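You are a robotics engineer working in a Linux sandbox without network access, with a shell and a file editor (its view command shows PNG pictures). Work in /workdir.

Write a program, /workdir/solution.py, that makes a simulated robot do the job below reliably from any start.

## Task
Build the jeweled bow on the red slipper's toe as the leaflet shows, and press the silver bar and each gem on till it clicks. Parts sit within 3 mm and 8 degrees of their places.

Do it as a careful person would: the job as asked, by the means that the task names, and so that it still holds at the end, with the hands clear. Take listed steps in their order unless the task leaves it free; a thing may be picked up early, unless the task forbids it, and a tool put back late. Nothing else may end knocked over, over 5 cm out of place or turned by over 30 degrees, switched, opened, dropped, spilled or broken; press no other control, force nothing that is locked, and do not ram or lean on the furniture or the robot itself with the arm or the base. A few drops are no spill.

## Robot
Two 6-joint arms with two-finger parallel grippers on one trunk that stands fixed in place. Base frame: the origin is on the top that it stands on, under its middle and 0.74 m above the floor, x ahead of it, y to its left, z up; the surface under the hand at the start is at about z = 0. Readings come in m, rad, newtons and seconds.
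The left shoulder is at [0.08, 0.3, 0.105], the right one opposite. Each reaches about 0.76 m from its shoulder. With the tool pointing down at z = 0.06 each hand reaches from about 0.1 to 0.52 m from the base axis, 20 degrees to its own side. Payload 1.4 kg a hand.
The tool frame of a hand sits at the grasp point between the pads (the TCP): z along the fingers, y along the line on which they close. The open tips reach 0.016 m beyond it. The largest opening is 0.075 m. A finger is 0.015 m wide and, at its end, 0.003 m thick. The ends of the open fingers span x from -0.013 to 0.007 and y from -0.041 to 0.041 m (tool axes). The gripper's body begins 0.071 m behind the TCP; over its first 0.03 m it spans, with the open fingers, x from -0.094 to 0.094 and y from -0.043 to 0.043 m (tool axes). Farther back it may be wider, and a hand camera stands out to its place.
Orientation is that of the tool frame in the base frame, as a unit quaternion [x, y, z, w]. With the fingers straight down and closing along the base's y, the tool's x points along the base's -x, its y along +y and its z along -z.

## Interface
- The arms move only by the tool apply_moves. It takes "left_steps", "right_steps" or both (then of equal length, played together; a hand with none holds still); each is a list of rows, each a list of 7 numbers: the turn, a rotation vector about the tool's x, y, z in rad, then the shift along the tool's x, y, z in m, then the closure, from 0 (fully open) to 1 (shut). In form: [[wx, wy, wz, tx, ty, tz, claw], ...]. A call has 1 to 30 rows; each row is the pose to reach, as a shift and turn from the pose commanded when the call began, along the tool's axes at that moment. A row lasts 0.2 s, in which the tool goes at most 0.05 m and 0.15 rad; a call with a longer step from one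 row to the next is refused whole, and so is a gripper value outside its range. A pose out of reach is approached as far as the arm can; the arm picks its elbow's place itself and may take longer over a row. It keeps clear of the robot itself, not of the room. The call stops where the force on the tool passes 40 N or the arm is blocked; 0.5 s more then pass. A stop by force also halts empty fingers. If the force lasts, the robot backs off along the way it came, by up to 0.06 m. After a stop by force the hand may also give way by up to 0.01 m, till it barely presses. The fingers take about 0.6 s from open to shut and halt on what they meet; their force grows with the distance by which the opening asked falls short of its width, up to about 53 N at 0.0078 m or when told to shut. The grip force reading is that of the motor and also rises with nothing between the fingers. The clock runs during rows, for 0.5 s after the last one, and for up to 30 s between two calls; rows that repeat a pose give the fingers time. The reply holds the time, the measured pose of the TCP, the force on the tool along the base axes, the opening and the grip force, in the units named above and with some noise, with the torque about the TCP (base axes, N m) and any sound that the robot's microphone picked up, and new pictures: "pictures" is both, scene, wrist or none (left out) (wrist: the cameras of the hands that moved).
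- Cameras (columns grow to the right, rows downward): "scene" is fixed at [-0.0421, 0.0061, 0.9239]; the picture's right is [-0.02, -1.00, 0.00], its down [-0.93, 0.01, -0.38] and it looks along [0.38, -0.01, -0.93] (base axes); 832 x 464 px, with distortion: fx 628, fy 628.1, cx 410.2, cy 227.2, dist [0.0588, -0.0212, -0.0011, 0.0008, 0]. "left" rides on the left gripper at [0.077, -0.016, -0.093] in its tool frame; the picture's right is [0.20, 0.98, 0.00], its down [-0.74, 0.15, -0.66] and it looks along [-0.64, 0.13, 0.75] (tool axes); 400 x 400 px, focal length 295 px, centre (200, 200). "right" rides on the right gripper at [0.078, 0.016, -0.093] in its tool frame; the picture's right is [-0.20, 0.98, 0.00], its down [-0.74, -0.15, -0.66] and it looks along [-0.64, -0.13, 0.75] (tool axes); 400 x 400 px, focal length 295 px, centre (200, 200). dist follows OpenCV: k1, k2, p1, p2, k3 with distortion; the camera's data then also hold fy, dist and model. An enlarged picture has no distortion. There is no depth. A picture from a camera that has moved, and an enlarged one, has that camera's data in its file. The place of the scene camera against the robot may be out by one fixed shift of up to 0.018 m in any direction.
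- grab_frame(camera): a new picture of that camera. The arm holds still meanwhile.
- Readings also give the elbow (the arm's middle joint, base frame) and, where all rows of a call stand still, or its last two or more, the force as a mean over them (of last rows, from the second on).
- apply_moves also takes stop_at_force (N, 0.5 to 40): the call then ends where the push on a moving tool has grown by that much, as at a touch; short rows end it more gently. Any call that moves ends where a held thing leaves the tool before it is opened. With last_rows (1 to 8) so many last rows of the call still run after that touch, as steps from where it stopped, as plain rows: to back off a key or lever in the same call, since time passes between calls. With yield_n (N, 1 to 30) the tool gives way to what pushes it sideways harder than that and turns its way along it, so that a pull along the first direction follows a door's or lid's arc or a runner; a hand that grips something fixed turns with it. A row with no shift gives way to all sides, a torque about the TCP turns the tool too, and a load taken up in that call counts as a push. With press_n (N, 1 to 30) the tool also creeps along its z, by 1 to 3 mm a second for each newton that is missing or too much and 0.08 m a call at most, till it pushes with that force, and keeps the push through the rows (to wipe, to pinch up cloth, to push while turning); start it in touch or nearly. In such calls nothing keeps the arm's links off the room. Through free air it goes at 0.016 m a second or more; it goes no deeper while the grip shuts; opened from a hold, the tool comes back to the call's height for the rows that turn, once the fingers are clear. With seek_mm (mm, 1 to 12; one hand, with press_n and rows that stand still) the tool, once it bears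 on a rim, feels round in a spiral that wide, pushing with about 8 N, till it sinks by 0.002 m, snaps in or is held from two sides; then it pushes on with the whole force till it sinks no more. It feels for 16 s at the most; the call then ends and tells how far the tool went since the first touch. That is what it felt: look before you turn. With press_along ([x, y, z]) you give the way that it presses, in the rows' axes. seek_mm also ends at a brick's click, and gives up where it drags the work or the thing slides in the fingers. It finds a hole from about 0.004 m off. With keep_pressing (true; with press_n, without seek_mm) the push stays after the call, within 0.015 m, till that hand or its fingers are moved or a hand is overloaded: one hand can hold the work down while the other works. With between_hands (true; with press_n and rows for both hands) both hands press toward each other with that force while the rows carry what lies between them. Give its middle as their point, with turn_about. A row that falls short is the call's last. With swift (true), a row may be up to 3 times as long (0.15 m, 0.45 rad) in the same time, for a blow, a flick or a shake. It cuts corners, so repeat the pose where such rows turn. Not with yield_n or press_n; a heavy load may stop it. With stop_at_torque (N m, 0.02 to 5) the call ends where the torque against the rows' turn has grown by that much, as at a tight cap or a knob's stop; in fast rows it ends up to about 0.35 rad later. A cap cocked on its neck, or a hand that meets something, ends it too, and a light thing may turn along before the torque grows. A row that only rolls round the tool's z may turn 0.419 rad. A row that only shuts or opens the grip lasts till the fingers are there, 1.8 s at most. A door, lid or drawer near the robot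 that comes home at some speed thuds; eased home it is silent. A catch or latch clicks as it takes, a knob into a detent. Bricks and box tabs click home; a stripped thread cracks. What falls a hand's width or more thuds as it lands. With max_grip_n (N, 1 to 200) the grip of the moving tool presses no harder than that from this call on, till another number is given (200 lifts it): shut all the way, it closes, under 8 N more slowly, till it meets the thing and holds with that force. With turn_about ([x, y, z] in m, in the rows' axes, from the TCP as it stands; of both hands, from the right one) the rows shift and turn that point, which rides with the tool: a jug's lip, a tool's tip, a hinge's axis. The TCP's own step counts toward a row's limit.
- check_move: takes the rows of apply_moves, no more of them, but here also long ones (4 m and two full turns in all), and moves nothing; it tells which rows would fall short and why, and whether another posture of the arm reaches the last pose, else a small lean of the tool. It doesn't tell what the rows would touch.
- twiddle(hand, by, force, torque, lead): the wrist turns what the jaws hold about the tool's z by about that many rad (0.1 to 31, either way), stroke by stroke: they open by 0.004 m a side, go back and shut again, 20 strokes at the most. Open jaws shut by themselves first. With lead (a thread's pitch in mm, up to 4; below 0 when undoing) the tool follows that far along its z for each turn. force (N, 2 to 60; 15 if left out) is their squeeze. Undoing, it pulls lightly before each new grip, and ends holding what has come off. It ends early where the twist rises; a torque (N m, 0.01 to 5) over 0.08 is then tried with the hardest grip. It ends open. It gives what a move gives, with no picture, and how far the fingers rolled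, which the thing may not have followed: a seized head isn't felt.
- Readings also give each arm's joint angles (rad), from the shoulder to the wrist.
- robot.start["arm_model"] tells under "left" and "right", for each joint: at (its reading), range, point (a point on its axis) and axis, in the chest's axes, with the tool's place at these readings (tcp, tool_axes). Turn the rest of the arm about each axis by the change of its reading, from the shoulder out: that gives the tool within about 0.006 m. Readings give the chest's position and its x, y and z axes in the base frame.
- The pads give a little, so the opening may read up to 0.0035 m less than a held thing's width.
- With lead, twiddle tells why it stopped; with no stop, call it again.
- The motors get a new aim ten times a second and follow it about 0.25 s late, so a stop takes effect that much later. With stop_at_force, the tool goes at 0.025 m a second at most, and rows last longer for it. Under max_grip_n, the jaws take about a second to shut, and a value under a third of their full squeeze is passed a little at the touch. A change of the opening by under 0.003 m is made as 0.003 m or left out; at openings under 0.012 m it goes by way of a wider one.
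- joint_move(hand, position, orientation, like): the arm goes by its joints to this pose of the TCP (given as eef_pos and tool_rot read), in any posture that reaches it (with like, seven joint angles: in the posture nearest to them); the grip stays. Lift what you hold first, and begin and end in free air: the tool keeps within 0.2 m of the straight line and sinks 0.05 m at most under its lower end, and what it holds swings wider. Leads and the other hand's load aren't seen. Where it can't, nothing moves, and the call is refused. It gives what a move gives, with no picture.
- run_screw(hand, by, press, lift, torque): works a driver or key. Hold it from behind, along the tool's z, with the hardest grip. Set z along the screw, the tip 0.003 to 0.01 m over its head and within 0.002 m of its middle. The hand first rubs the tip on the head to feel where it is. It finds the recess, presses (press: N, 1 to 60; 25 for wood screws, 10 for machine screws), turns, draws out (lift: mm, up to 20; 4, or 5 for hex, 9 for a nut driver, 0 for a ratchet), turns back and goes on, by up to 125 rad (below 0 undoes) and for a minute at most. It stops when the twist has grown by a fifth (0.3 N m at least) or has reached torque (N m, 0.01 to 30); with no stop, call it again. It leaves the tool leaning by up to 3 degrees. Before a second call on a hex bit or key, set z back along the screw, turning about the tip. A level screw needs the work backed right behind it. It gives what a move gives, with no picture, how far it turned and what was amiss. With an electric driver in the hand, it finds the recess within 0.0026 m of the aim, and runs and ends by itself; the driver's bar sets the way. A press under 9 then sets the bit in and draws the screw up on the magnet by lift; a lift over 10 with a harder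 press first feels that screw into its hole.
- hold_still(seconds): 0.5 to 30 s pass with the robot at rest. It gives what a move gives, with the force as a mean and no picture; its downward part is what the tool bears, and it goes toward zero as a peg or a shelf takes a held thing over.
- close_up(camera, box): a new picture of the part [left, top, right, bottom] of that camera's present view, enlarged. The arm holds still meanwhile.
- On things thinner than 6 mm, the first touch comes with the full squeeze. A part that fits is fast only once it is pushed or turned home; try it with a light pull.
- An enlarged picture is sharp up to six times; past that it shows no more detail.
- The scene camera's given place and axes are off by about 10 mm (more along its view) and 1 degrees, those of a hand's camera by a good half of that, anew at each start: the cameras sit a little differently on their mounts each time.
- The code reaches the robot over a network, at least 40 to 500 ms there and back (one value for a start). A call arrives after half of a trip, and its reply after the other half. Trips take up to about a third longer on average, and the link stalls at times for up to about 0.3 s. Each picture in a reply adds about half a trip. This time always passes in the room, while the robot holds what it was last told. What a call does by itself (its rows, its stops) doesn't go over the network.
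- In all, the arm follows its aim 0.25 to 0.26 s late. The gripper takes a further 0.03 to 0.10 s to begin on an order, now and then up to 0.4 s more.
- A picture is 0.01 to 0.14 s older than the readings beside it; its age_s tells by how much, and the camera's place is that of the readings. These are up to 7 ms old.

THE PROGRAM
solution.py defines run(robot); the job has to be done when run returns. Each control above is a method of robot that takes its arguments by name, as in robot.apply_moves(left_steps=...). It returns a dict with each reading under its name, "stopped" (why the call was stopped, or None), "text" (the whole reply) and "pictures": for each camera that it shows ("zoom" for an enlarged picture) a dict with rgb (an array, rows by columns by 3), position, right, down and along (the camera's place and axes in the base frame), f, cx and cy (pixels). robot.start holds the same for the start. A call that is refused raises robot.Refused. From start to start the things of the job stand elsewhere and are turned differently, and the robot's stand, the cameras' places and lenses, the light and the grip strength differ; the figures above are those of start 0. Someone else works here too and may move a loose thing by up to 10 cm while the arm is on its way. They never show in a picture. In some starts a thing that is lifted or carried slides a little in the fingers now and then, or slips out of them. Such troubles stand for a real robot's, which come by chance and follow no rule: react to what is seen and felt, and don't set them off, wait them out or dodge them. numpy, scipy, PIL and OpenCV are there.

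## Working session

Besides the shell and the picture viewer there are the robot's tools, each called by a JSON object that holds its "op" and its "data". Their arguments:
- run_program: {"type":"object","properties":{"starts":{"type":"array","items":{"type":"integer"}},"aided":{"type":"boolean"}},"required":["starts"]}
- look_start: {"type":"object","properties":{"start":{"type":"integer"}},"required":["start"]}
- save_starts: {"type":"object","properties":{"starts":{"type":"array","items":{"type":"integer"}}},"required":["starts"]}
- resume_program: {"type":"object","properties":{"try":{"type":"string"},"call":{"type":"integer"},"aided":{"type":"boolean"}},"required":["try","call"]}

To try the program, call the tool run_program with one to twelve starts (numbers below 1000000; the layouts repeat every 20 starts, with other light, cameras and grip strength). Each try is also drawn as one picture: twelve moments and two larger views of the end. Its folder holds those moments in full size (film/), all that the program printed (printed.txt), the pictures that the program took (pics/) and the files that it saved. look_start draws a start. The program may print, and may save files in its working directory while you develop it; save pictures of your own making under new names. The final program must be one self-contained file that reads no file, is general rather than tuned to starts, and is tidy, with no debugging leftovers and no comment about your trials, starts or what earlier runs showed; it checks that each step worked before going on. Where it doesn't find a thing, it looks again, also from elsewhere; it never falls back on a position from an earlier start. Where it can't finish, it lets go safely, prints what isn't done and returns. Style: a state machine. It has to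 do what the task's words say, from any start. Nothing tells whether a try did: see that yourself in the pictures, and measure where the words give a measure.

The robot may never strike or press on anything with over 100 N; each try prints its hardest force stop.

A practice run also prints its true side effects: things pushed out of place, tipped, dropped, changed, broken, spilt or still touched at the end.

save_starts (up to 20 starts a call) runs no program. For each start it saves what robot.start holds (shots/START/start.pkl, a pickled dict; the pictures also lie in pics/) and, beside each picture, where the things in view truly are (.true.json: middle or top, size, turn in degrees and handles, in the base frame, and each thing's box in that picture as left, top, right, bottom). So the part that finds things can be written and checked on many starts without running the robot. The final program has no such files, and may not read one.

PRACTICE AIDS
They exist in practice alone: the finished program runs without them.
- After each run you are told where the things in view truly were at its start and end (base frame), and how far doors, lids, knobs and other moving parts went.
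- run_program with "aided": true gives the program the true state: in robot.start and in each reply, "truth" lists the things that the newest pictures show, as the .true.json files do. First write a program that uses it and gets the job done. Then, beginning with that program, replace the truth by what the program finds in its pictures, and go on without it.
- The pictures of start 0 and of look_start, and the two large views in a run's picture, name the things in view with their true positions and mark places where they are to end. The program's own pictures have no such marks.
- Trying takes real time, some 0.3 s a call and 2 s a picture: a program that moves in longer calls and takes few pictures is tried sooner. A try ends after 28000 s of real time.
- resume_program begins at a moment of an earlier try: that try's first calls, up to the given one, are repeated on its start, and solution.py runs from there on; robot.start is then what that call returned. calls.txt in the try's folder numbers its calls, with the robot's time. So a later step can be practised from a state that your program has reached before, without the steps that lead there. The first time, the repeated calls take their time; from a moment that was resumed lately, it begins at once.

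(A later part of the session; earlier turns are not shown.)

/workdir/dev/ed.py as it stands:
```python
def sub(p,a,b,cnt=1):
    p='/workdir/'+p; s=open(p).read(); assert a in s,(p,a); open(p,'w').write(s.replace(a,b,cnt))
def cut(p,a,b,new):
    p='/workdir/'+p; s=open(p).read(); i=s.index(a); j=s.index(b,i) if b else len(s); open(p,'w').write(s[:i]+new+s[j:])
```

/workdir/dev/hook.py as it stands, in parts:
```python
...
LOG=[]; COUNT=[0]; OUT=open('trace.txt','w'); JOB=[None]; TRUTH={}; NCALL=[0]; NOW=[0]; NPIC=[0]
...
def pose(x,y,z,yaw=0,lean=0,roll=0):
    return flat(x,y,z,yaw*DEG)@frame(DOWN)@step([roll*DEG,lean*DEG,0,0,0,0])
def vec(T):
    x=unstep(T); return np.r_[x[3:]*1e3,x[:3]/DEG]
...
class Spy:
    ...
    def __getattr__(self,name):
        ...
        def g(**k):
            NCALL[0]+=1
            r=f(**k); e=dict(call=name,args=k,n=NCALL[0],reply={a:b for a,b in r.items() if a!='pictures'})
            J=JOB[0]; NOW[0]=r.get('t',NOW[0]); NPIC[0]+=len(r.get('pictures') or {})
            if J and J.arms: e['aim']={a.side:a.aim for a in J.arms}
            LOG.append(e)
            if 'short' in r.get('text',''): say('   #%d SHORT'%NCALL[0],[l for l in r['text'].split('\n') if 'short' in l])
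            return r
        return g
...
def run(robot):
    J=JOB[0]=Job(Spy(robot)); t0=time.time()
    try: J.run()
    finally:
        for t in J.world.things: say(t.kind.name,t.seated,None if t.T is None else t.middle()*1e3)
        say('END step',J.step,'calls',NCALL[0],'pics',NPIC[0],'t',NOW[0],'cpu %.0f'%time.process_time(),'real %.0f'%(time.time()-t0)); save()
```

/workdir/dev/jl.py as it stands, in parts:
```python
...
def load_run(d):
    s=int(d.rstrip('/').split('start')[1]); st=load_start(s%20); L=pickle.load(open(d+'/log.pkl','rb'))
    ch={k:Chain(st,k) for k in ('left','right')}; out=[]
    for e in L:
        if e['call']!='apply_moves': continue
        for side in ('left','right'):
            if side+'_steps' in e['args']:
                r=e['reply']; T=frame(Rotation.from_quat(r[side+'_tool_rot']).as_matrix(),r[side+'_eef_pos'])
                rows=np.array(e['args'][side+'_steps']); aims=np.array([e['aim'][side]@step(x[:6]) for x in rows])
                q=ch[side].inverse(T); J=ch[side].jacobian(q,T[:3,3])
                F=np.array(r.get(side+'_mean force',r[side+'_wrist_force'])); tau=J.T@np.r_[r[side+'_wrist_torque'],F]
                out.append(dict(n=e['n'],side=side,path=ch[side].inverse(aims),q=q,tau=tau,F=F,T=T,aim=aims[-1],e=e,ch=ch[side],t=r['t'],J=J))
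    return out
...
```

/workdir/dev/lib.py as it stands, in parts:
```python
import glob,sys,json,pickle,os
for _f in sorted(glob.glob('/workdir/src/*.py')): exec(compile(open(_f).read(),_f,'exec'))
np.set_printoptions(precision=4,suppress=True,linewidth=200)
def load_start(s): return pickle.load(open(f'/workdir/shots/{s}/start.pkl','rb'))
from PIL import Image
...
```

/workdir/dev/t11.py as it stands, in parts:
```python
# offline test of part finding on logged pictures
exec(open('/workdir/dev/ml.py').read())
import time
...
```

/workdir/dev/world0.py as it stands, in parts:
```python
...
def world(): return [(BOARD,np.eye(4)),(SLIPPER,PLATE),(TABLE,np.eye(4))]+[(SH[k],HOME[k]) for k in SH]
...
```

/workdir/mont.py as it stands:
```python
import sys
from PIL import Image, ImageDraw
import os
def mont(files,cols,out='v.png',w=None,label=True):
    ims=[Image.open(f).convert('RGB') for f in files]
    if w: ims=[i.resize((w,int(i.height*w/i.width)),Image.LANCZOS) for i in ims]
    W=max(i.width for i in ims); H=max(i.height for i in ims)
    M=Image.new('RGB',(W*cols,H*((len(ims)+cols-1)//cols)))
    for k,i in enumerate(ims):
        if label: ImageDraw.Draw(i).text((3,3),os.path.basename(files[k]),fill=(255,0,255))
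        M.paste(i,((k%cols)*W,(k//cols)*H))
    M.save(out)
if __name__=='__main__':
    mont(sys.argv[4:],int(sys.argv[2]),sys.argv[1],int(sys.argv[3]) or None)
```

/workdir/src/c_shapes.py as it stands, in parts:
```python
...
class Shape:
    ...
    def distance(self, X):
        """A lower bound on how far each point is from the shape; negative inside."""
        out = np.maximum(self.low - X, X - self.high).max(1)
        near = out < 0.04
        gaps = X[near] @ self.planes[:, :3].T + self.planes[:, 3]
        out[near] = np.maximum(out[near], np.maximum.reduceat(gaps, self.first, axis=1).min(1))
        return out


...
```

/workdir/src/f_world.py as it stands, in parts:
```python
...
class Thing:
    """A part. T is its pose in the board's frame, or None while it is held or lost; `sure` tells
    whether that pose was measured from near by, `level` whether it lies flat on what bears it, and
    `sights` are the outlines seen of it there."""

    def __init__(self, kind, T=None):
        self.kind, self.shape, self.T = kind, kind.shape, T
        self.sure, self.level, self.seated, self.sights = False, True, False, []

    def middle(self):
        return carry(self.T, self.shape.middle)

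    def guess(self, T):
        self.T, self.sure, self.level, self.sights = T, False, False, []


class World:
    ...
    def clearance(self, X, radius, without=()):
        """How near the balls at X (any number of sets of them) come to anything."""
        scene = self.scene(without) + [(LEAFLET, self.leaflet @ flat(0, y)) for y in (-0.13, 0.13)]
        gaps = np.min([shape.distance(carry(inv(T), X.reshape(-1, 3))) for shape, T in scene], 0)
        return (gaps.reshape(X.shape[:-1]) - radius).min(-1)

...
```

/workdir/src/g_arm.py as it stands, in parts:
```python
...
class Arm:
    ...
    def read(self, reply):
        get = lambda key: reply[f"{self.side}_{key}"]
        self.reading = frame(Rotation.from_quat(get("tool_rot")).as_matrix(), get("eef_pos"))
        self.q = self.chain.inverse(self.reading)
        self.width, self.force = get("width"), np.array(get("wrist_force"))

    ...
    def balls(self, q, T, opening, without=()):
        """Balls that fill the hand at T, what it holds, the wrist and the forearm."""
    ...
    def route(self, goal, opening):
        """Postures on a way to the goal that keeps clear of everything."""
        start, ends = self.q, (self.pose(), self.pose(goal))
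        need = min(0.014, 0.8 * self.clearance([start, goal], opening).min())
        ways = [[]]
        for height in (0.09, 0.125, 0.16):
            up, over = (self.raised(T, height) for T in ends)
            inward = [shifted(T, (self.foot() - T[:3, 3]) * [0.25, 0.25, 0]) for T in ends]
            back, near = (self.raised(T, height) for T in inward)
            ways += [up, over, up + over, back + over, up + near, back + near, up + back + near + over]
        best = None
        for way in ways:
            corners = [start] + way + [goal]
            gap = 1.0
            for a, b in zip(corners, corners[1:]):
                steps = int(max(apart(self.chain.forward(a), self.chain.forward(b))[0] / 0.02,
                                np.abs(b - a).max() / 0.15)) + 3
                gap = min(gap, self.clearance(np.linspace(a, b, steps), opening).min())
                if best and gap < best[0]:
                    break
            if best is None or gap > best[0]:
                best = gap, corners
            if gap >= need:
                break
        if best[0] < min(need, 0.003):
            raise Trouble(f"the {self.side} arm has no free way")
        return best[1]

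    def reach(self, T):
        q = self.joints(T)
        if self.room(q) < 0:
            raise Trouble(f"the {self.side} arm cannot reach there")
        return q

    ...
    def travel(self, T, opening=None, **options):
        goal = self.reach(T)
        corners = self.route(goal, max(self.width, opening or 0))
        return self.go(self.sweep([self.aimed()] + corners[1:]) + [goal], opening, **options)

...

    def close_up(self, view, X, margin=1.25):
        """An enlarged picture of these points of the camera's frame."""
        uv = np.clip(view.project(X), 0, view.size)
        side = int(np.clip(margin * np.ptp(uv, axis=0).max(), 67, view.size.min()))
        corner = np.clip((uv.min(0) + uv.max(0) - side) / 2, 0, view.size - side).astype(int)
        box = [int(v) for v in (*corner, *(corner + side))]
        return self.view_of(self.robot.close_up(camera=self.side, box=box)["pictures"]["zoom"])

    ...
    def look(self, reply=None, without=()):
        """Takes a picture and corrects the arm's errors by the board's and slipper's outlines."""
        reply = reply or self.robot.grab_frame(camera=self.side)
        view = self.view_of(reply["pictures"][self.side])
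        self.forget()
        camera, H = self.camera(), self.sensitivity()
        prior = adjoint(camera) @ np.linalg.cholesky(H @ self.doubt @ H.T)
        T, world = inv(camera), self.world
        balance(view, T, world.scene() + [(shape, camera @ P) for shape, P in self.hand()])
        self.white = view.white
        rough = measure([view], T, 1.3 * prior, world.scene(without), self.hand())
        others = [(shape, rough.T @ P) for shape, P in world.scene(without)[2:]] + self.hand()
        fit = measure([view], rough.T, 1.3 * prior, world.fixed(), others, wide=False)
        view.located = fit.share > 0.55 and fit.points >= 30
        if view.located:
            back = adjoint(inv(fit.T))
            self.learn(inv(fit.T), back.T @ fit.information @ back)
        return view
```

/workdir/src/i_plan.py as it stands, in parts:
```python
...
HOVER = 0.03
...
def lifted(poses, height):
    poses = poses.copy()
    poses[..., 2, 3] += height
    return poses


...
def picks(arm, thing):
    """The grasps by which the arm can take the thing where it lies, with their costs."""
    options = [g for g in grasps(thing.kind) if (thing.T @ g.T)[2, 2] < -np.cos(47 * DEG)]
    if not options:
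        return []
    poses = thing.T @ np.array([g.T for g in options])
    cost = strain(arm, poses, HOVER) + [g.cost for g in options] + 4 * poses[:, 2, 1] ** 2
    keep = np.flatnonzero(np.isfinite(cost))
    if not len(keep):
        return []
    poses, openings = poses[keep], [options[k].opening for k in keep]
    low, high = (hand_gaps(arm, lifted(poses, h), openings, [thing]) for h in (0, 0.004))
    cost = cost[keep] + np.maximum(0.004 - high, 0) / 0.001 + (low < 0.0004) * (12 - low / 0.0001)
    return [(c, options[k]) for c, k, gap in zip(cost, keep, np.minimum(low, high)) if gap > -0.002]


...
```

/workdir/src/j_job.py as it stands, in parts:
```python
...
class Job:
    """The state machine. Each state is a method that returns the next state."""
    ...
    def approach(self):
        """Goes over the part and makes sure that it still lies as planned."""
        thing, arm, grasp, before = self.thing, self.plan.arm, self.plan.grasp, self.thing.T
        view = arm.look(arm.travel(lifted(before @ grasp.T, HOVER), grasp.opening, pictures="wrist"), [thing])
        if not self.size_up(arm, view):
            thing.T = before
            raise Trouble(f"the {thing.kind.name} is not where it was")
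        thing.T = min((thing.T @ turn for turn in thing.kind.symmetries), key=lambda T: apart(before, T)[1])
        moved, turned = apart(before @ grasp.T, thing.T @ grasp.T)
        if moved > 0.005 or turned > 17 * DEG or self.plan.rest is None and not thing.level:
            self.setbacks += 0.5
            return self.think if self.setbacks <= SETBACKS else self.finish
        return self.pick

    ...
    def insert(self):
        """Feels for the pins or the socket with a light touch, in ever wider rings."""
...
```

```bash
cd /workdir && cat > dev/replay.py <<'EOF'
# replay a logged run offline with the present sources:  from replay import *; J=replay(dir, upto)
import pickle,glob,json,os,sys,re
import numpy as np
from PIL import Image
class Stop(BaseException): pass
class Fake:
    class Refused(Exception): pass
    def __init__(s,d,upto):
        s.log=pickle.load(open(d+'/log.pkl','rb')); s.n=0; s.upto=upto
        st=d+'/start.pkl' if os.path.exists(d+'/start.pkl') else '/workdir/shots/%s/start.pkl'%d.split('start')[-1]
        s.start=pickle.load(open(st,'rb'))
        s.pics=[f for f in sorted(glob.glob(d+'/pics/*.png')) if not os.path.basename(f).startswith('000')]
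    def __getattr__(s,name):
        def g(**k):
            if s.n>=min(s.upto,len(s.log)): raise Stop()
            e=s.log[s.n]; s.n+=1
            if e['call']!=name: print('DIVERGED at',s.n,e['call'],name); raise Stop()
            r=dict(e['reply']); a=e['args']
            if 'pictures' in e: r['pictures']={c:dict(p,rgb=np.array(Image.open(__import__('io').BytesIO(p['rgb'])))) for c,p in e['pictures'].items()}
            elif name in('close_up','grab_frame') or a.get('pictures'):
                f=s.pics.pop(0); p=json.load(open(f[:-3]+'json')); p['rgb']=np.array(Image.open(f).convert('RGB'))
                r['pictures']={os.path.basename(f)[4:-4]:p}
            return r
        return g
def load(hook=True):
    os.makedirs('/tmp/rp',exist_ok=True); os.chdir('/tmp/rp')
    for f in glob.glob('/tmp/rp/o*.jpg'): os.remove(f)
    G={}
    for f in sorted(glob.glob('/workdir/src/*.py'))+['/workdir/dev/hook.py']*hook: exec(compile(open(f).read(),f,'exec'),G)
    return G
def replay(d,upto,G,stop_on_trouble=False,states=None):
    d=os.path.join('/workdir',d); r=Fake(d,upto); J=G['Job'](G['Spy'](r) if 'Spy' in G else r)
    if 'JOB' in G: G['JOB'][0]=J
    if stop_on_trouble:
        def rec(): raise Stop()
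        J.recover=rec
    try: J.run()
    except Stop: pass
    return J
EOF
python3 - <<'EOF'
exec(open('/workdir/dev/ed.py').read())
sub('dev/hook.py',"            LOG.append(e)\n","            LOG.append(e)\n            if r.get('pictures'): e['pictures']={c:dict(p,rgb=cv2.imencode('.png',np.asarray(p['rgb'],np.uint8)[...,::-1],[cv2.IMWRITE_PNG_COMPRESSION,1])[1].tobytes()) for c,p in r['pictures'].items()}\n")
sub('dev/hook.py',"    J=JOB[0]=Job(Spy(robot)); t0=time.time()\n","    J=JOB[0]=Job(Spy(robot)); t0=time.time(); pickle.dump(dict(robot.start),open('start.pkl','wb'))\n")
EOF
cat > dev/t12.py <<'EOF'
import sys; sys.path.insert(0,'/workdir/dev')
from replay import *
G=load(); globals().update({k:v for k,v in G.items() if not k.startswith('__')})
J=replay('runs/016_start9',41,G,True)
arm=J.plan.arm; T=lifted(J.thing.T@J.plan.grasp.T,HOVER); goal=arm.reach(T); print(goal,arm.q)
print(arm.clearance([arm.q,goal],0.06),arm.clearance([arm.q,goal],0.034))
X,r=arm.balls(goal,arm.pose(goal),0.06)
print(arm.world.clearance(X[None],r))
g=np.array([arm.world.clearance(x[None,None],rr)[0] for x,rr in zip(X,r)]); k=np.argsort(g)[:5]; print(k,len(X),X[k]*1e3,g[k]*1e3)
print(vec(J.world.leaflet))
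EOF
python3 dev/t12.py
```

```text
Setback: the left arm has no free way
[ 0.64  0.8   0.95  1.38  1.58 -0.9 ] [-0.02 -0.16  1.97  1.3   1.58  1.59]
[ 0.04 -0.  ] [ 0.03 -0.  ]
[-0.]
[295 127 126 125 124] 302 [[ 122.   -271.1   233.09]
 [  42.19 -184.55   50.79]
 [  44.99 -184.55   50.79]
 [  42.19 -188.21   50.79]
 [  44.99 -188.21   50.79]] [-1.67 24.79 24.79 24.79 24.79]
[163.41 100.76   0.     0.     0.    -0.17]
```

```bash
cd /workdir && python3 mont.py v.png 3 500 runs/016_start9/o018_thing.jpg runs/016_start9/o019_thing.jpg runs/016_start9/o022_thing.jpg
```

```text
(no output)
```

View /workdir/v.png

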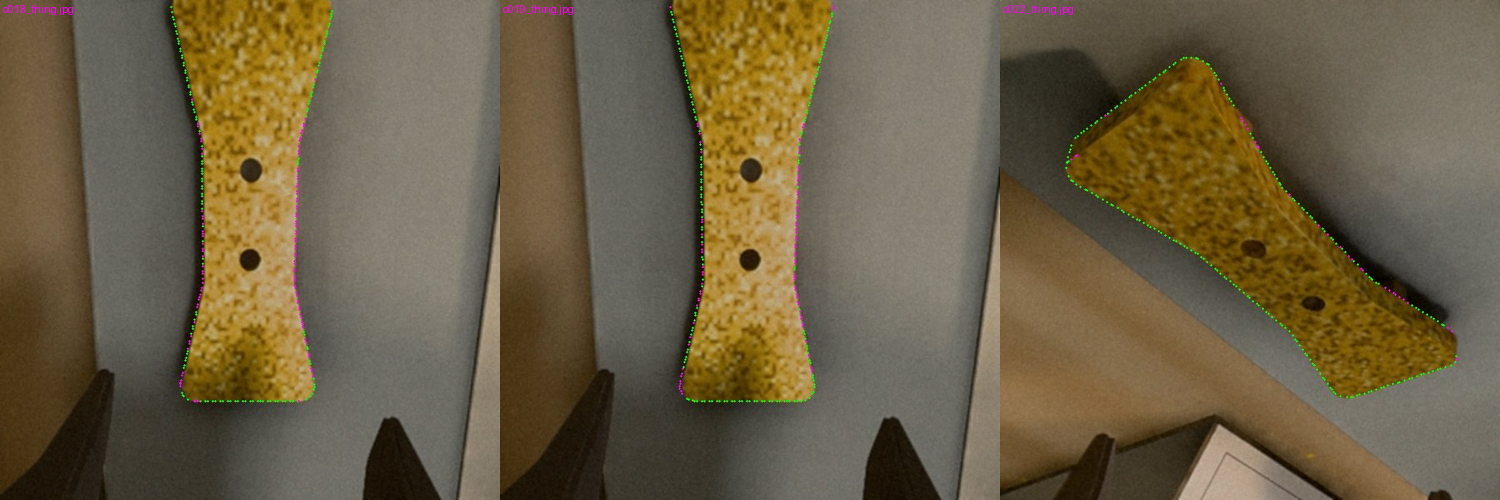

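```bash
cd /workdir && python3 - <<'EOF'
exec(open('/workdir/dev/ed.py').read())
sub('src/c_shapes.py',"near = out < 0.04","near = out < 0.07")
sub('src/g_arm.py',"need = min(0.014, 0.8 * self.clearance([start, goal], opening).min())","need = min(0.014, 0.8 * self.clearance([start, goal], opening).min() - 0.0006)")
sub('src/f_world.py',"""    whether that pose was measured from near by, `level` whether it lies flat on what bears it, and
    `sights` are the outlines seen of it there.\"\"\"""","""    whether that pose was measured from near by, `level` whether it lies flat on what bears it,
    `sights` are the outlines seen of it there, and `tried` the hand's poses that were to take it.\"\"\"""")
sub('src/f_world.py',"self.sure, self.level, self.seated, self.sights = False, True, False, []","self.sure, self.level, self.seated, self.sights, self.tried = False, True, False, [], []")
sub('src/i_plan.py',"""    keep = np.flatnonzero(np.isfinite(cost))
    if not len(keep):""","""    for side, T in thing.tried:
        alike = (np.linalg.norm(poses[:, :3, 3] - T[:3, 3], axis=1) < 0.01) & (side == arm.side)
        cost += 3 * alike * (np.sum(poses[:, :3, :3] * T[:3, :3], (1, 2)) > 2.9)
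    keep = np.flatnonzero(np.isfinite(cost))
    if not len(keep):""")
sub('src/j_job.py',"""        view = arm.look(arm.travel(lifted(before @ grasp.T, HOVER), grasp.opening""","""        thing.tried.append((arm.side, before @ grasp.T))
        view = arm.look(arm.travel(lifted(before @ grasp.T, HOVER), grasp.opening""")
EOF
python3 build.py src/*.py dev/hook.py
```

```text
(no output)
```

{"op": "run_program", "data": {"starts": [9], "aided": true}}

```text
start 9: the program ran to its end; ended at 495 s after 214 calls; force stops 0; side effects: none; picture: runs/017_start9/film.png
truly, at the start (base frame, m): ribbon tail piece middle [0.295, 0.385, 0.023], turned -90.0 degrees; large bow middle [0.425, 0.45, 0.024], turned -90.0 degrees; small bow middle [0.435, 0.07, 0.023], turned -90.0 degrees; setting bar middle [0.31, 0.48, 0.024], turned 0.0 degrees; square gem middle [0.341, 0.157, 0.021], turned -26.0 degrees; round gem middle [0.292, -0.012, 0.018], turned 65.0 degrees; round gem middle [0.285, 0.173, 0.018], turned 119.0 degrees; round gem middle [0.369, 0.347, 0.018], turned 110.0 degrees; flat glitter slipper middle [0.36, 0.26, 0.048], turned -90.0 degrees; bow work board middle [0.36, 0.26, 0.014], turned -90.0 degrees; bow leaflet middle [0.619, 0.347, 0.133], turned -90.0 degrees
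truly, at the end (base frame, m): ribbon tail piece middle [0.277, 0.262, 0.064], turned -90.0 degrees; large bow middle [0.297, 0.262, 0.07], turned -90.0 degrees; small bow middle [0.297, 0.262, 0.077], turned -90.0 degrees; setting bar middle [0.297, 0.262, 0.085], turned -91.0 degrees; square gem middle [0.297, 0.262, 0.092], turned -92.0 degrees; round gem middle [0.296, 0.242, 0.092], turned 103.0 degrees; round gem middle [0.297, 0.281, 0.092], turned 104.0 degrees; round gem middle [0.296, 0.225, 0.092], turned 19.0 degrees; round gem middle [0.298, 0.299, 0.092], turned 43.0 degrees; flat glitter slipper middle [0.359, 0.261, 0.048], turned -91.0 degrees; bow work board middle [0.36, 0.26, 0.014], turned -90.0 degrees; bow leaflet middle [0.619, 0.347, 0.133], turned -90.0 degrees
Setback: the blue gem is not in the hand as it should be
Setback: the blue gem is not in the hand as it should be
```

View /workdir/runs/017_start9/film.png

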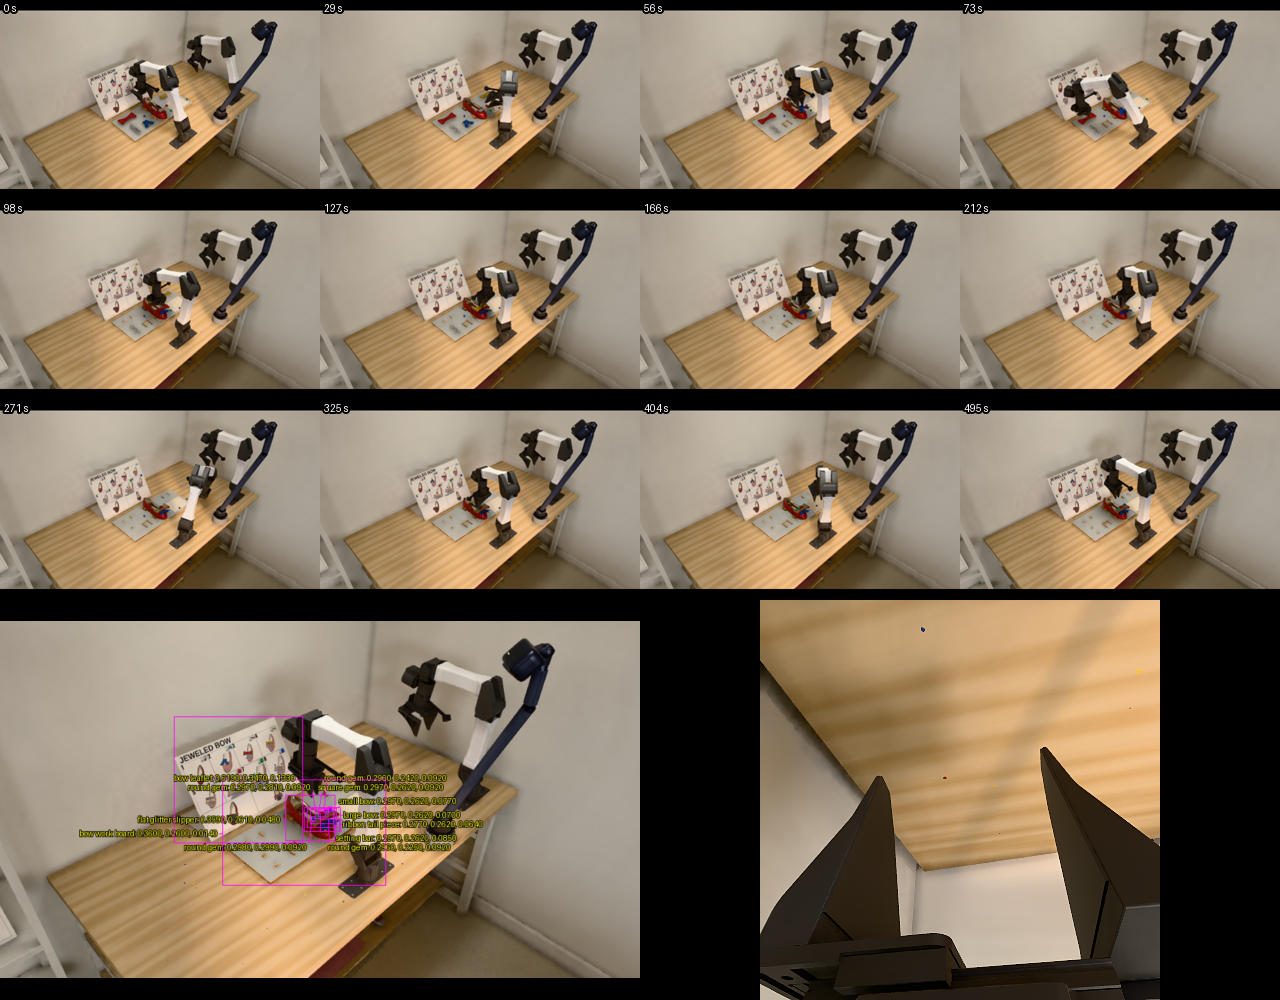

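```bash
cd /workdir && awk '/^THINK step 2/{f=1} f' runs/017_start9/trace.txt | grep -v -E "^   (travel|line|look)" | cut -c1-150 | sed -e 's/  */ /g' | head -210
```

```text
THINK step 2 #41 t 100
 plan left cost 0.1 tool x [-0. 1. 0.] z [ 0. 0. -1.] open 34 seat x [0.01 1. 0. ] 0.0s
APPROACH step 2 #41 t 100
 thing o018 small bow 1.00 237 moved [ 0.1 -0.16 -0.03 0.03 -0.01 0.09] at [ 75.1 -190.16 22.97] tilt 0 yaw 0
PICK step 2 #44 t 110
 settle #45 l to [ 75.1 -190.17 36.77] off [ 0.57 0.47 1.22 0.09 -0.08 -0.02] F [0.1 0.4 0.1] w 33.8 
BRING step 2 #47 t 117
ALIGN step 2 #48 t 120
 settle #49 l to [-61.81 1.09 109.01] off [ 0.3 0.03 0.54 -0.21 -0.12 0.05] F [0.6 0.1 0. ] w 23.2 
 held o020 0.91 157 moved [-0.36 -0.15 0.05 0.14 -0.4 0.02] at [-0.86 -0.15 18.06]
 settle #51 l to [-61.69 1.31 104.07] off [ 0.65 0.15 0.84 -0.08 -0.31 -0.18] F [0.3 0. 0.6] w 23.2 
INSERT step 2 #51 t 127
 feel #52 r 0.7 [-0.83 -1.25 -5.17 -0.26 0.8 0.08] F [1.3 0.2 0.4]
LOWER step 2 #52 t 130
 settle #53 l to [-62.35 0.51 91.07] off [-0.12 0. 0.47 0.09 -0.15 -0.1 ] F [-0.5 -0.2 -0.2] w 23.2 
RELEASE step 2 #53 t 132
CHECK step 2 #55 t 135
 settle #56 l to [-62.35 0.51 127.07] off [ 0.27 0.03 -0.12 0.08 0.01 -0.1 ] F [ 0.1 -1. -0.9] w 60.1 
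 stack o022 0.85 170 plate [-62.13 0.35 -0.41]
THINK step 3 #57 t 138
 plan left cost 0.0 tool x [-1. 0. 0.] z [ 0. 0. -1.] open 30 seat x [0.01 1. 0. ] 0.0s
APPROACH step 3 #57 t 138
 thing o024 silver bar 0.80 200 moved [ 0.7 -0.01 -0.03 0. 0.04 0.04] at [-49.3 219.99 23.97] tilt 0 yaw 90
PICK step 3 #59 t 144
 settle #60 l to [-49.29 219.99 36.77] off [-0.89 -0.21 0.42 -0.06 -0.05 -0.02] F [-2.6 -1.3 -0.3] w 30.1 
BRING step 3 #62 t 151
ALIGN step 3 #63 t 156
 settle #64 l to [-62.13 1.14 108.22] off [ 0.08 -0.24 0.8 -0.11 -0.26 0.27] F [0.4 0.2 0.3] w 19.1 
 held o026 0.93 186 moved [ 1.36 -0.01 -0.04 -0.31 -0.69 0.29] at [ 0.59 -0.01 17.18]
 stack o027 0.86 130 plate [-62.29 0.62 -0.5 ]
 settle #66 l to [-62.19 -0.16 103.18] off [-1.34 0.26 -0.62 0.01 0.22 0.21] F [-1.3 0.4 -0.7] w 19.1 
 settle #67 l to [-62.19 -0.16 103.18] off [-0.66 0.36 -0.64 0.09 -0.01 -0.12] F [-1.4 0.9 -0.8] w 19.1 
INSERT step 3 #67 t 166
 feel #68 r 0.7 [-0.3 -1.14 -2.51 -0.33 0.54 -0.1 ] F [ 0.5 -0.5 2.6]
PRESS step 3 #68 t 169
 push #69 [-0.31 -1.12 -1.29 -0.37 0.22 0.02] F [-0.6 0. 9.9] w 19.1 
 push #70 [-0.8 -0.92 -2.46 -0.29 0.46 0.17] F [ 0.1 1.3 16.7] w 19.1 
 push #71 [-1.59 -1.53 -4.84 -0.38 0.86 0.17] F [ 0.5 1.2 22.2] w 19.1 snap
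 push #72 [-0.35 -0.23 -1.58 0.04 0.15 0.15] F [ 2.2 -0.2 -0.7] w 19.1 
RELEASE step 3 #72 t 176
LOCATE step 4 #74 t 179
 gem_pose red gem 1 mid [ -18.44 -103.34 20.9 ] tilt 0 az 0 miss 0.14
 thing o029 red gem 1.00 249 moved [-0.02 0.18 -0. 0.04 -0.12 1.3 ] at [ -18.48 -103.16 21.15] tilt 0 yaw 64
 noticed green gem [ -69.37 -285.7 6. ]
THINK step 4 #76 t 182
 plan left cost 0.0 tool x [-0.9 0.43 -0. ] z [ 0. 0. -1.] open 26 seat x [0.01 1. 0. ] 0.1s
APPROACH step 4 #76 t 182
 gem_pose red gem 2 mid [ -18.42 -103.37 20.51] tilt 0 az 0 miss 0.12
 thing o031 red gem 0.81 202 moved [-0.53 0.03 0. 0.01 0. 1.15] at [ -18.94 -103.34 21.15] tilt 0 yaw 64
 noticed blue gem [ -97.54 -150.43 20.9 ]
PICK step 4 #78 t 188
 settle #79 l to [ -18.94 -103.34 35.2 ] off [ 1.07 -0.61 1.52 -0.19 -0.32 -0.01] F [ 0.6 -0.8 -0.2] w 26.2 
BRING step 4 #81 t 195
ALIGN step 4 #82 t 200
 settle #83 l to [-62.3 -0.61 116.72] off [ 0.01 -0.01 0.48 0.07 0.04 -0. ] F [-0.9 -0.5 -0.7] w 14.6 
 held o033 0.95 163 moved [-0.43 0.4 -0.6 -0.4 -0.55 -0.11] at [ 0.94 0.4 21.11]
 stack o034 0.93 206 plate [-62.65 -0.3 -0.26]
 settle #86 l to [-62.91 -1.3 111.11] off [-0.32 0.29 0.19 0.11 0.2 0.19] F [-0.8 1.3 -0.4] w 14.6 
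INSERT step 4 #86 t 207
 feel #87 r 0.7 [ 0.1 -0.22 -1.11 -0.23 0.36 -0.12] F [-1.1 0.3 1.2]
PRESS step 4 #87 t 210
 push #88 [-0.39 -0.7 -1.56 -0.22 0.22 0.12] F [-1.1 -0.4 10.2] w 14.6 
 push #89 [-0.54 -0.29 -3.06 -0.22 0.22 0.17] F [-1.8 0.9 15.6] w 14.6 snap
 push #90 [-0.06 0.71 -1.18 0.19 -0.02 0.16] F [-1.7 0.5 -3.2] w 14.6 
RELEASE step 4 #90 t 215
LOCATE step 5 #92 t 219
 gem_pose green gem 1 mid [-74.89 -88.34 17.6 ] tilt 15 az 60 miss 0.08
 thing o036 green gem 0.66 164 moved [ 0.37 -0.59 -0.08 -5.64 -4.21 0.11] at [-74.96 -88.34 18.91] tilt 19 yaw 58
 gem_pose green gem 2 mid [-74.87 -88.2 18.92] tilt 0 az 0 miss 0.17
 thing o038 green gem 0.69 171 moved [ 0.56 0.39 0.01 -0.02 -0.01 0.02] at [-74.31 -87.81 17.86] tilt 0 yaw 87
THINK step 5 #97 t 231
 plan left cost 0.0 tool x [-0.21 0.98 -0. ] z [ 0. -0. -1.] open 24 seat x [0. 1. 0.] 0.5s
APPROACH step 5 #97 t 231
 thing o040 green gem 0.82 122 moved [-0.47 -0.57 0.01 0.02 -0.01 2.7 ] at [-74.78 -88.38 17.86] tilt 0 yaw 90
PICK step 5 #99 t 238
 settle #100 l to [-74.78 -88.38 31.91] off [-0.06 0.56 -0.01 -0.02 -0.06 0.13] F [-0.6 1. -1. ] w 23.8 
BRING step 5 #102 t 245
ALIGN step 5 #103 t 249
 settle #104 l to [-62.56 19.55 115.32] off [ 1.12 -0.1 0.6 -0.09 -0.28 0.05] F [0.1 0.6 0.4] w 12.4 
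 held o042 0.61 94 moved [-0.05 0. -0.46 -0.14 -1.31 0.6 ] at [-0.52 0. 19.86]
 held o043 0.67 103 moved [ 0.64 -0.16 -1.64 -0.23 -2.8 1. ] at [ 0.16 -0.16 18.68]
 stack o044 0.90 159 plate [-62.54 0.62 -0.52]
 settle #107 l to [-62.13 18.92 108.65] off [-0.54 -0.25 -0.38 -0.19 0.05 -0.01] F [-2.4 0.9 -1.5] w 12.4 
INSERT step 5 #107 t 256
 feel #108 r 0.7 [-0.12 -0.74 -0.47 -0.19 0.21 0.24] F [ 1.1 -1.5 3.6]
PRESS step 5 #108 t 258
 push #109 [-0.48 -0.99 -1.28 -0.23 0.35 -0. ] F [-0.3 -0.6 10.8] w 12.4 
 push #110 [-0.67 -2.46 -2.77 -0.47 0.58 -0.32] F [ 0.8 1.2 17.8] w 12.4 snap
 push #111 [ 0.02 -0.68 -0.99 0.02 0.27 -0.25] F [ 1.4 -0.1 1.8] w 12.4 
RELEASE step 5 #111 t 264
LOCATE step 6 #113 t 266
 gem_pose green gem 1 mid [ -67.53 -272.25 17.6 ] tilt 0 az 0 miss 0.04
 thing o046 green gem 0.80 199 moved [ 0. 0.11 0. 0. -0. -0.48] at [ -67.53 -272.14 17.85] tilt 0 yaw 36
THINK step 6 #115 t 271
 plan left cost 0.0 tool x [0.64 0.77 0. ] z [ 0. 0. -1.] open 24 seat x [0.01 1. 0. ] 0.4s
APPROACH step 6 #115 t 271
 gem_pose green gem 2 mid [ -67.61 -272.17 18.53] tilt 0 az 0 miss 0.06
 thing o048 green gem 0.72 179 moved [-0.3 -0.19 0.01 0.01 -0.01 -0.44] at [ -67.91 -272.36 17.86] tilt 0 yaw 66
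PICK step 6 #117 t 275
 settle #118 l to [ -67.91 -272.37 31.91] off [ 0.15 -0.13 -0.21 -0.01 -0.26 -0.08] F [ 0.8 -1.3 0.2] w 23.3 
BRING step 6 #120 t 282
ALIGN step 6 #121 t 285
 settle #122 l to [-62.72 -18.98 114.98] off [ 0.21 0.06 -0.46 0.01 -0.07 -0.33] F [-0.1 -0.1 -0.5] w 12.4 
 held o050 0.48 82 moved [-0.01 0.15 0.11 0.69 0.16 0.36] at [ 0.14 0.15 20.09]
 held o051 0.48 82 moved [-0.44 0.06 0.7 2.46 -0.42 1.61] at [-0.29 0.06 20.68]
 stack o052 0.80 192 plate [-62.85 0.5 -0.85]
 settle #125 l to [-63.54 -19.03 110.09] off [-0.73 0.22 -0.23 0.05 0.2 0.12] F [ 0.3 1. -1.7] w 12.4 
INSERT step 6 #125 t 292
 feel #126 r 0.7 [-0.21 -1.07 -1.72 -0.36 0.43 -0.03] F [0.6 0.6 1.9]
PRESS step 6 #126 t 294
 push #127 [-0.6 0.48 -1.15 -0.04 0.21 0.04] F [-1.8 -0.6 9.9] w 12.4 
 push #128 [-0.77 0.42 -2.73 -0.04 0.4 0.21] F [ 0.5 -1.3 17.6] w 12.4 snap
 push #129 [ 0.2 0.64 -1.16 0.22 -0. 0.04] F [ 2.7 -0.6 -0.2] w 12.4 
RELEASE step 6 #129 t 300
LOCATE step 7 #131 t 303
 gem_pose blue gem 1 mid [ 9.4 87.12 17.6 ] tilt 0 az 0 miss 0.07
 thing o054 blue gem 0.80 195 moved [-0.18 0.15 -0. 0. 0.01 -1.39] at [ 9.22 87.28 17.85] tilt 0 yaw 20
THINK step 7 #133 t 306
 plan left cost 0.0 tool x [-0.9 0.43 0. ] z [-0. 0. -1.] open 23 seat x [0.01 1. 0. ] 0.4s
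APPROACH step 7 #133 t 306
 gem_pose blue gem 2 mid [ 9.42 87.08 17.61] tilt 0 az 0 miss 0.07
 thing o056 blue gem 0.83 207 moved [-0.21 -0.05 0. 0.02 0.01 -1.16] at [ 9.21 87.03 17.85] tilt 0 yaw 50
PICK step 7 #135 t 310
 settle #136 l to [ 9.22 87.02 31.9 ] off [ 0.94 -0.01 0.6 0.12 -0.29 -0.1 ] F [0.8 0.1 0.7] w 22.3 
BRING step 7 #138 t 317
ALIGN step 7 #139 t 321
 settle #140 l to [-62.31 36.89 115.9 ] off [ 0.96 -0.42 0.54 -0.11 -0.19 0.01] F [ 0.2 -0.6 0.5] w 11.3 
 held o058 0.46 75 moved [-0.11 -0.01 0.09 0.73 0.94 -1.39] at [ 0.77 -0.01 20.99]
 held o059 0.46 75 moved [-0.52 -0.26 0.19 3.46 -2.74 2.43] at [ 0.36 -0.26 21.09]
 stack o060 0.79 126 plate [-62.66 0.91 -0.61]
 settle #143 l to [-62.54 37.77 111. ] off [-0.77 1.04 -0.02 0.17 0.09 -0.02] F [-0.3 -0.2 -0.6] w 11.3 
 settle #144 l to [-62.54 37.77 111. ] off [-0.28 0.66 -0.22 0.1 0.01 0.31] F [-1.7 -0.2 -1.7] w 11.3 
INSERT step 7 #144 t 331
 feel #145 r 0.7 [ 0.16 0.35 -2.2 -0.07 0.33 0.15] F [ 3.2 -2. 3.3]
PRESS step 7 #145 t 334
 push #146 [-0.7 -1.67 -1.25 -0.44 0.28 -0.14] F [ 1.1 1. 10.4] w 11.3 
 push #147 [-0.47 -2.92 -2.84 -0.6 0.41 -0.58] F [-0.6 2.7 16. ] w 11.3 snap
 push #148 [ 0.5 -0.84 -0.98 -0.04 0.01 -0.42] F [ 0.4 1.3 -0.5] w 11.3 
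RELEASE step 7 #148 t 339
LOCATE step 8 #150 t 342
 gem_pose blue gem 1 mid [-100.99 -149.84 20.9 ] tilt 15 az 90 miss 0.07
 thing o062 blue gem 0.76 159 moved [-0.33 0.41 -0.36 2.59 2.58 -5.22] at [-100.92 -149.72 21.98] tilt 13 yaw 85
 gem_pose blue gem 2 mid [-101.06 -149.56 21.82] tilt 0 az 0 miss 0.16
 thing o064 blue gem 0.85 213 moved [ 0.46 0.24 -0. -0. 0. -0.02] at [-100.59 -149.31 21.15] tilt 0 yaw 24
THINK step 8 #155 t 354
 plan left cost 0.0 tool x [-0.99 -0.16 0. ] z [-0. -0. -1.] open 23 seat x [-0.01 -1. 0. ] 0.4s
APPROACH step 8 #155 t 354
 gem_pose blue gem 3 mid [-101.08 -149.54 21.81] tilt 0 az 0 miss 0.14
 thing o066 blue gem 0.81 203 moved [0.24 0.09 0. 0.01 0.01 1.24] at [-100.84 -149.46 21.15] tilt 0 yaw 55
PICK step 8 #157 t 358
 settle #158 l to [-100.84 -149.46 35.2 ] off [ 0.21 -0.08 1.47 -0.01 -0.32 -0.34] F [-0.7 1.2 0.4] w 22.3 
BRING step 8 #160 t 365
ALIGN step 8 #161 t 369
 settle #162 l to [-63.06 -35.91 116.87] off [ 0.21 -0.18 0.76 0.12 -0.17 -0.36] F [-1.1 0.8 -0.6] w 11.3 
 held o068 0.41 66 moved [-0.69 0.07 -0.1 -0.46 -0.55 1.61] at [-0.2 0.07 21.77]
 held o069 0.35 62 moved [ 0.92 -0.63 -3.55 5.61 -6.8 6.06] at [ 1.41 -0.63 18.32]
 !! Trouble('the blue gem is not in the hand as it should be')
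RECOVER step 8 #163 t 372
SET_DOWN step 8 #165 t 376
 held o071 0.61 101 moved [-0.76 -0.01 0.38 0.81 1.08 0.8 ] at [-0.27 -0.01 22.25]
 settle #169 l to [ -70.32 -155.18 37.27] off [ 0.12 -0.26 0.82 -0.02 -0.18 -0.08] F [ 0.3 0.8 -0.3] w 11.3 
LOCATE step 8 #171 t 396
 gem_pose blue gem 1 mid [ -71.04 -155.94 20.9 ] tilt 68 az 149 miss 0.17
 thing o073 blue gem 0.33 82 moved [-0.6 1.33 -0.41 1.13 3.93 -2.21] at [ -71.35 -154.47 22.57] tilt 64 yaw 180
 gem_pose blue gem 2 mid [ -70.33 -155.61 22.47] tilt 0 az 0 miss 0.18
 thing o075 blue gem 0.68 170 moved [ 0.95 0.15 0. 0. 0.01 -0.7 ] at [ -69.37 -155.46 21.15] tilt 0 yaw 14
THINK step 8 #176 t 405
 plan left cost 0.0 tool x [-1. 0.01 0. ] z [-0. 0. -1.] open 23 seat x [-0.01 -1. 0. ] 0.4s
APPROACH step 8 #176 t 405
 gem_pose blue gem 3 mid [ -70.47 -155.64 22.18] tilt 0 az 0 miss 0.15
 thing o077 blue gem 0.81 202 moved [ 0.06 -0.01 0. 0.01 0.02 -0.17] at [ -70.42 -155.65 21.15] tilt 0 yaw 75
PICK step 8 #178 t 409
 settle #179 l to [ -70.41 -155.66 35.2 ] off [-0.07 0.27 0.54 0.1 -0.11 0. ] F [-0.5 -0.7 -0.2] w 22.3 
BRING step 8 #181 t 416
ALIGN step 8 #182 t 421
 settle #183 l to [-63.06 -36.26 115.74] off [-0.47 0.56 0.04 -0.06 0.01 -0.15] F [-0.2 0.1 0.1] w 11.3 
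 held o079 0.41 65 moved [-0.25 0.13 0.16 -0.94 0.09 1.87] at [-0.18 0.13 20.91]
 held o080 0.43 74 moved [-0.04 -0.82 1.52 7.42 10.01 10.65] at [ 0.03 -0.82 22.27]
 !! Trouble('the blue gem is not in the hand as it should be')
RECOVER step 8 #184 t 424
SET_DOWN step 8 #186 t 427
 held o082 0.62 99 moved [-0.34 -0. 0.65 0.94 1.76 0.29] at [-0.28 -0. 21.39]
 settle #190 l to [ -70.02 -155.01 36.47] off [-0.43 0.47 0.39 -0.04 0.03 -0.08] F [-0.2 1.1 0.2] w 11.3 
LOCATE step 8 #192 t 447
 gem_pose blue gem 1 mid [ -70.77 -155.4 20.9 ] tilt 15 az 60 miss 0.09
 thing o084 blue gem 0.73 155 moved [-0. 0.32 -0.35 2.2 -0.26 -0.27] at [ -70.79 -155.31 21.94] tilt 13 yaw 75
 gem_pose blue gem 2 mid [ -70.63 -154.87 22.6 ] tilt 0 az 0 miss 0.18
 thing o086 blue gem 0.69 172 moved [ 1.09 0.01 0. -0. 0.01 -0.72] at [ -69.54 -154.86 21.15] tilt 0 yaw 44
THINK step 8 #197 t 457
 plan left cost 0.0 tool x [-0.87 -0.49 0. ] z [-0. -0. -1.] open 23 seat x [-0.01 -1. 0. ] 0.4s
APPROACH step 8 #197 t 457
 gem_pose blue gem 3 mid [ -70.75 -155. 22.22] tilt 0 az 0 miss 0.15
 thing o088 blue gem 0.81 202 moved [ 0.02 0.05 0. -0.01 0.01 0.3 ] at [ -70.73 -154.95 21.15] tilt 0 yaw 75
PICK step 8 #199 t 461
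 settle #200 l to [ -70.73 -154.95 35.2 ] off [ 0.78 -0.33 0.58 -0.06 -0.18 -0.22] F [ 0.8 0.5 -0.5] w 22.3 
BRING step 8 #202 t 468
ALIGN step 8 #203 t 472
 settle #204 l to [-63.05 -35.73 115.88] off [-0.69 -0.49 0.09 0.03 0.21 -0.22] F [-1.1 1. -0.7] w 11.3 
 held o090 0.48 77 moved [-0.68 -0.23 0.15 0.78 -2.6 5.01] at [-0.08 -0.23 21.03]
 held o091 0.48 78 moved [-0.47 -0.53 1.13 5.05 4.81 5.81] at [ 0.14 -0.53 22.01]
 stack o092 0.70 104 plate [-62.73 0.65 -1.48]
 settle #207 l to [-63.66 -35.72 111.02] off [ 0.27 0.03 0.53 0.14 -0.11 -0.11] F [ 0. -0.8 -0.2] w 11.3 
INSERT step 8 #207 t 479
 feel #208 r 0.7 [-0.08 1.99 -1.51 0.6 0.4 0.2 ] F [ 1. -1. 3.2]
PRESS step 8 #208 t 482
 push #209 [-0.97 2.13 -1.86 0.43 0.5 0.34] F [ 0.6 -1.2 11.9] w 11.3 
 push #210 [-1.38 3.23 -3.62 0.73 0.84 0.55] F [ 1.1 -3. 17.3] w 11.3 snap
 push #211 [ 0.4 0.86 -1.29 -0.12 0.23 0.57] F [ 0.2 -1. -0.1] w 11.3 
RELEASE step 8 #211 t 487
FINISH step 9 #213 t 490
```

```bash
cd /workdir && R=runs/017_start9; python3 mont.py v.png 4 450 $R/o033_*.jpg $R/o042_*.jpg $R/o050_*.jpg $R/o058_*.jpg $R/o068_*.jpg $R/o071_*.jpg $R/o073_*.jpg $R/o075_*.jpg $R/o036_*.jpg $R/o038_*.jpg $R/o060_*.jpg $R/o092_*.jpg; tail -1 $R/trace.txt
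mkdir -p keep && cp -r src keep/src_017
```

```text
END step 9 calls 214 pics 89 t 495.2 cpu 28 real 640
```

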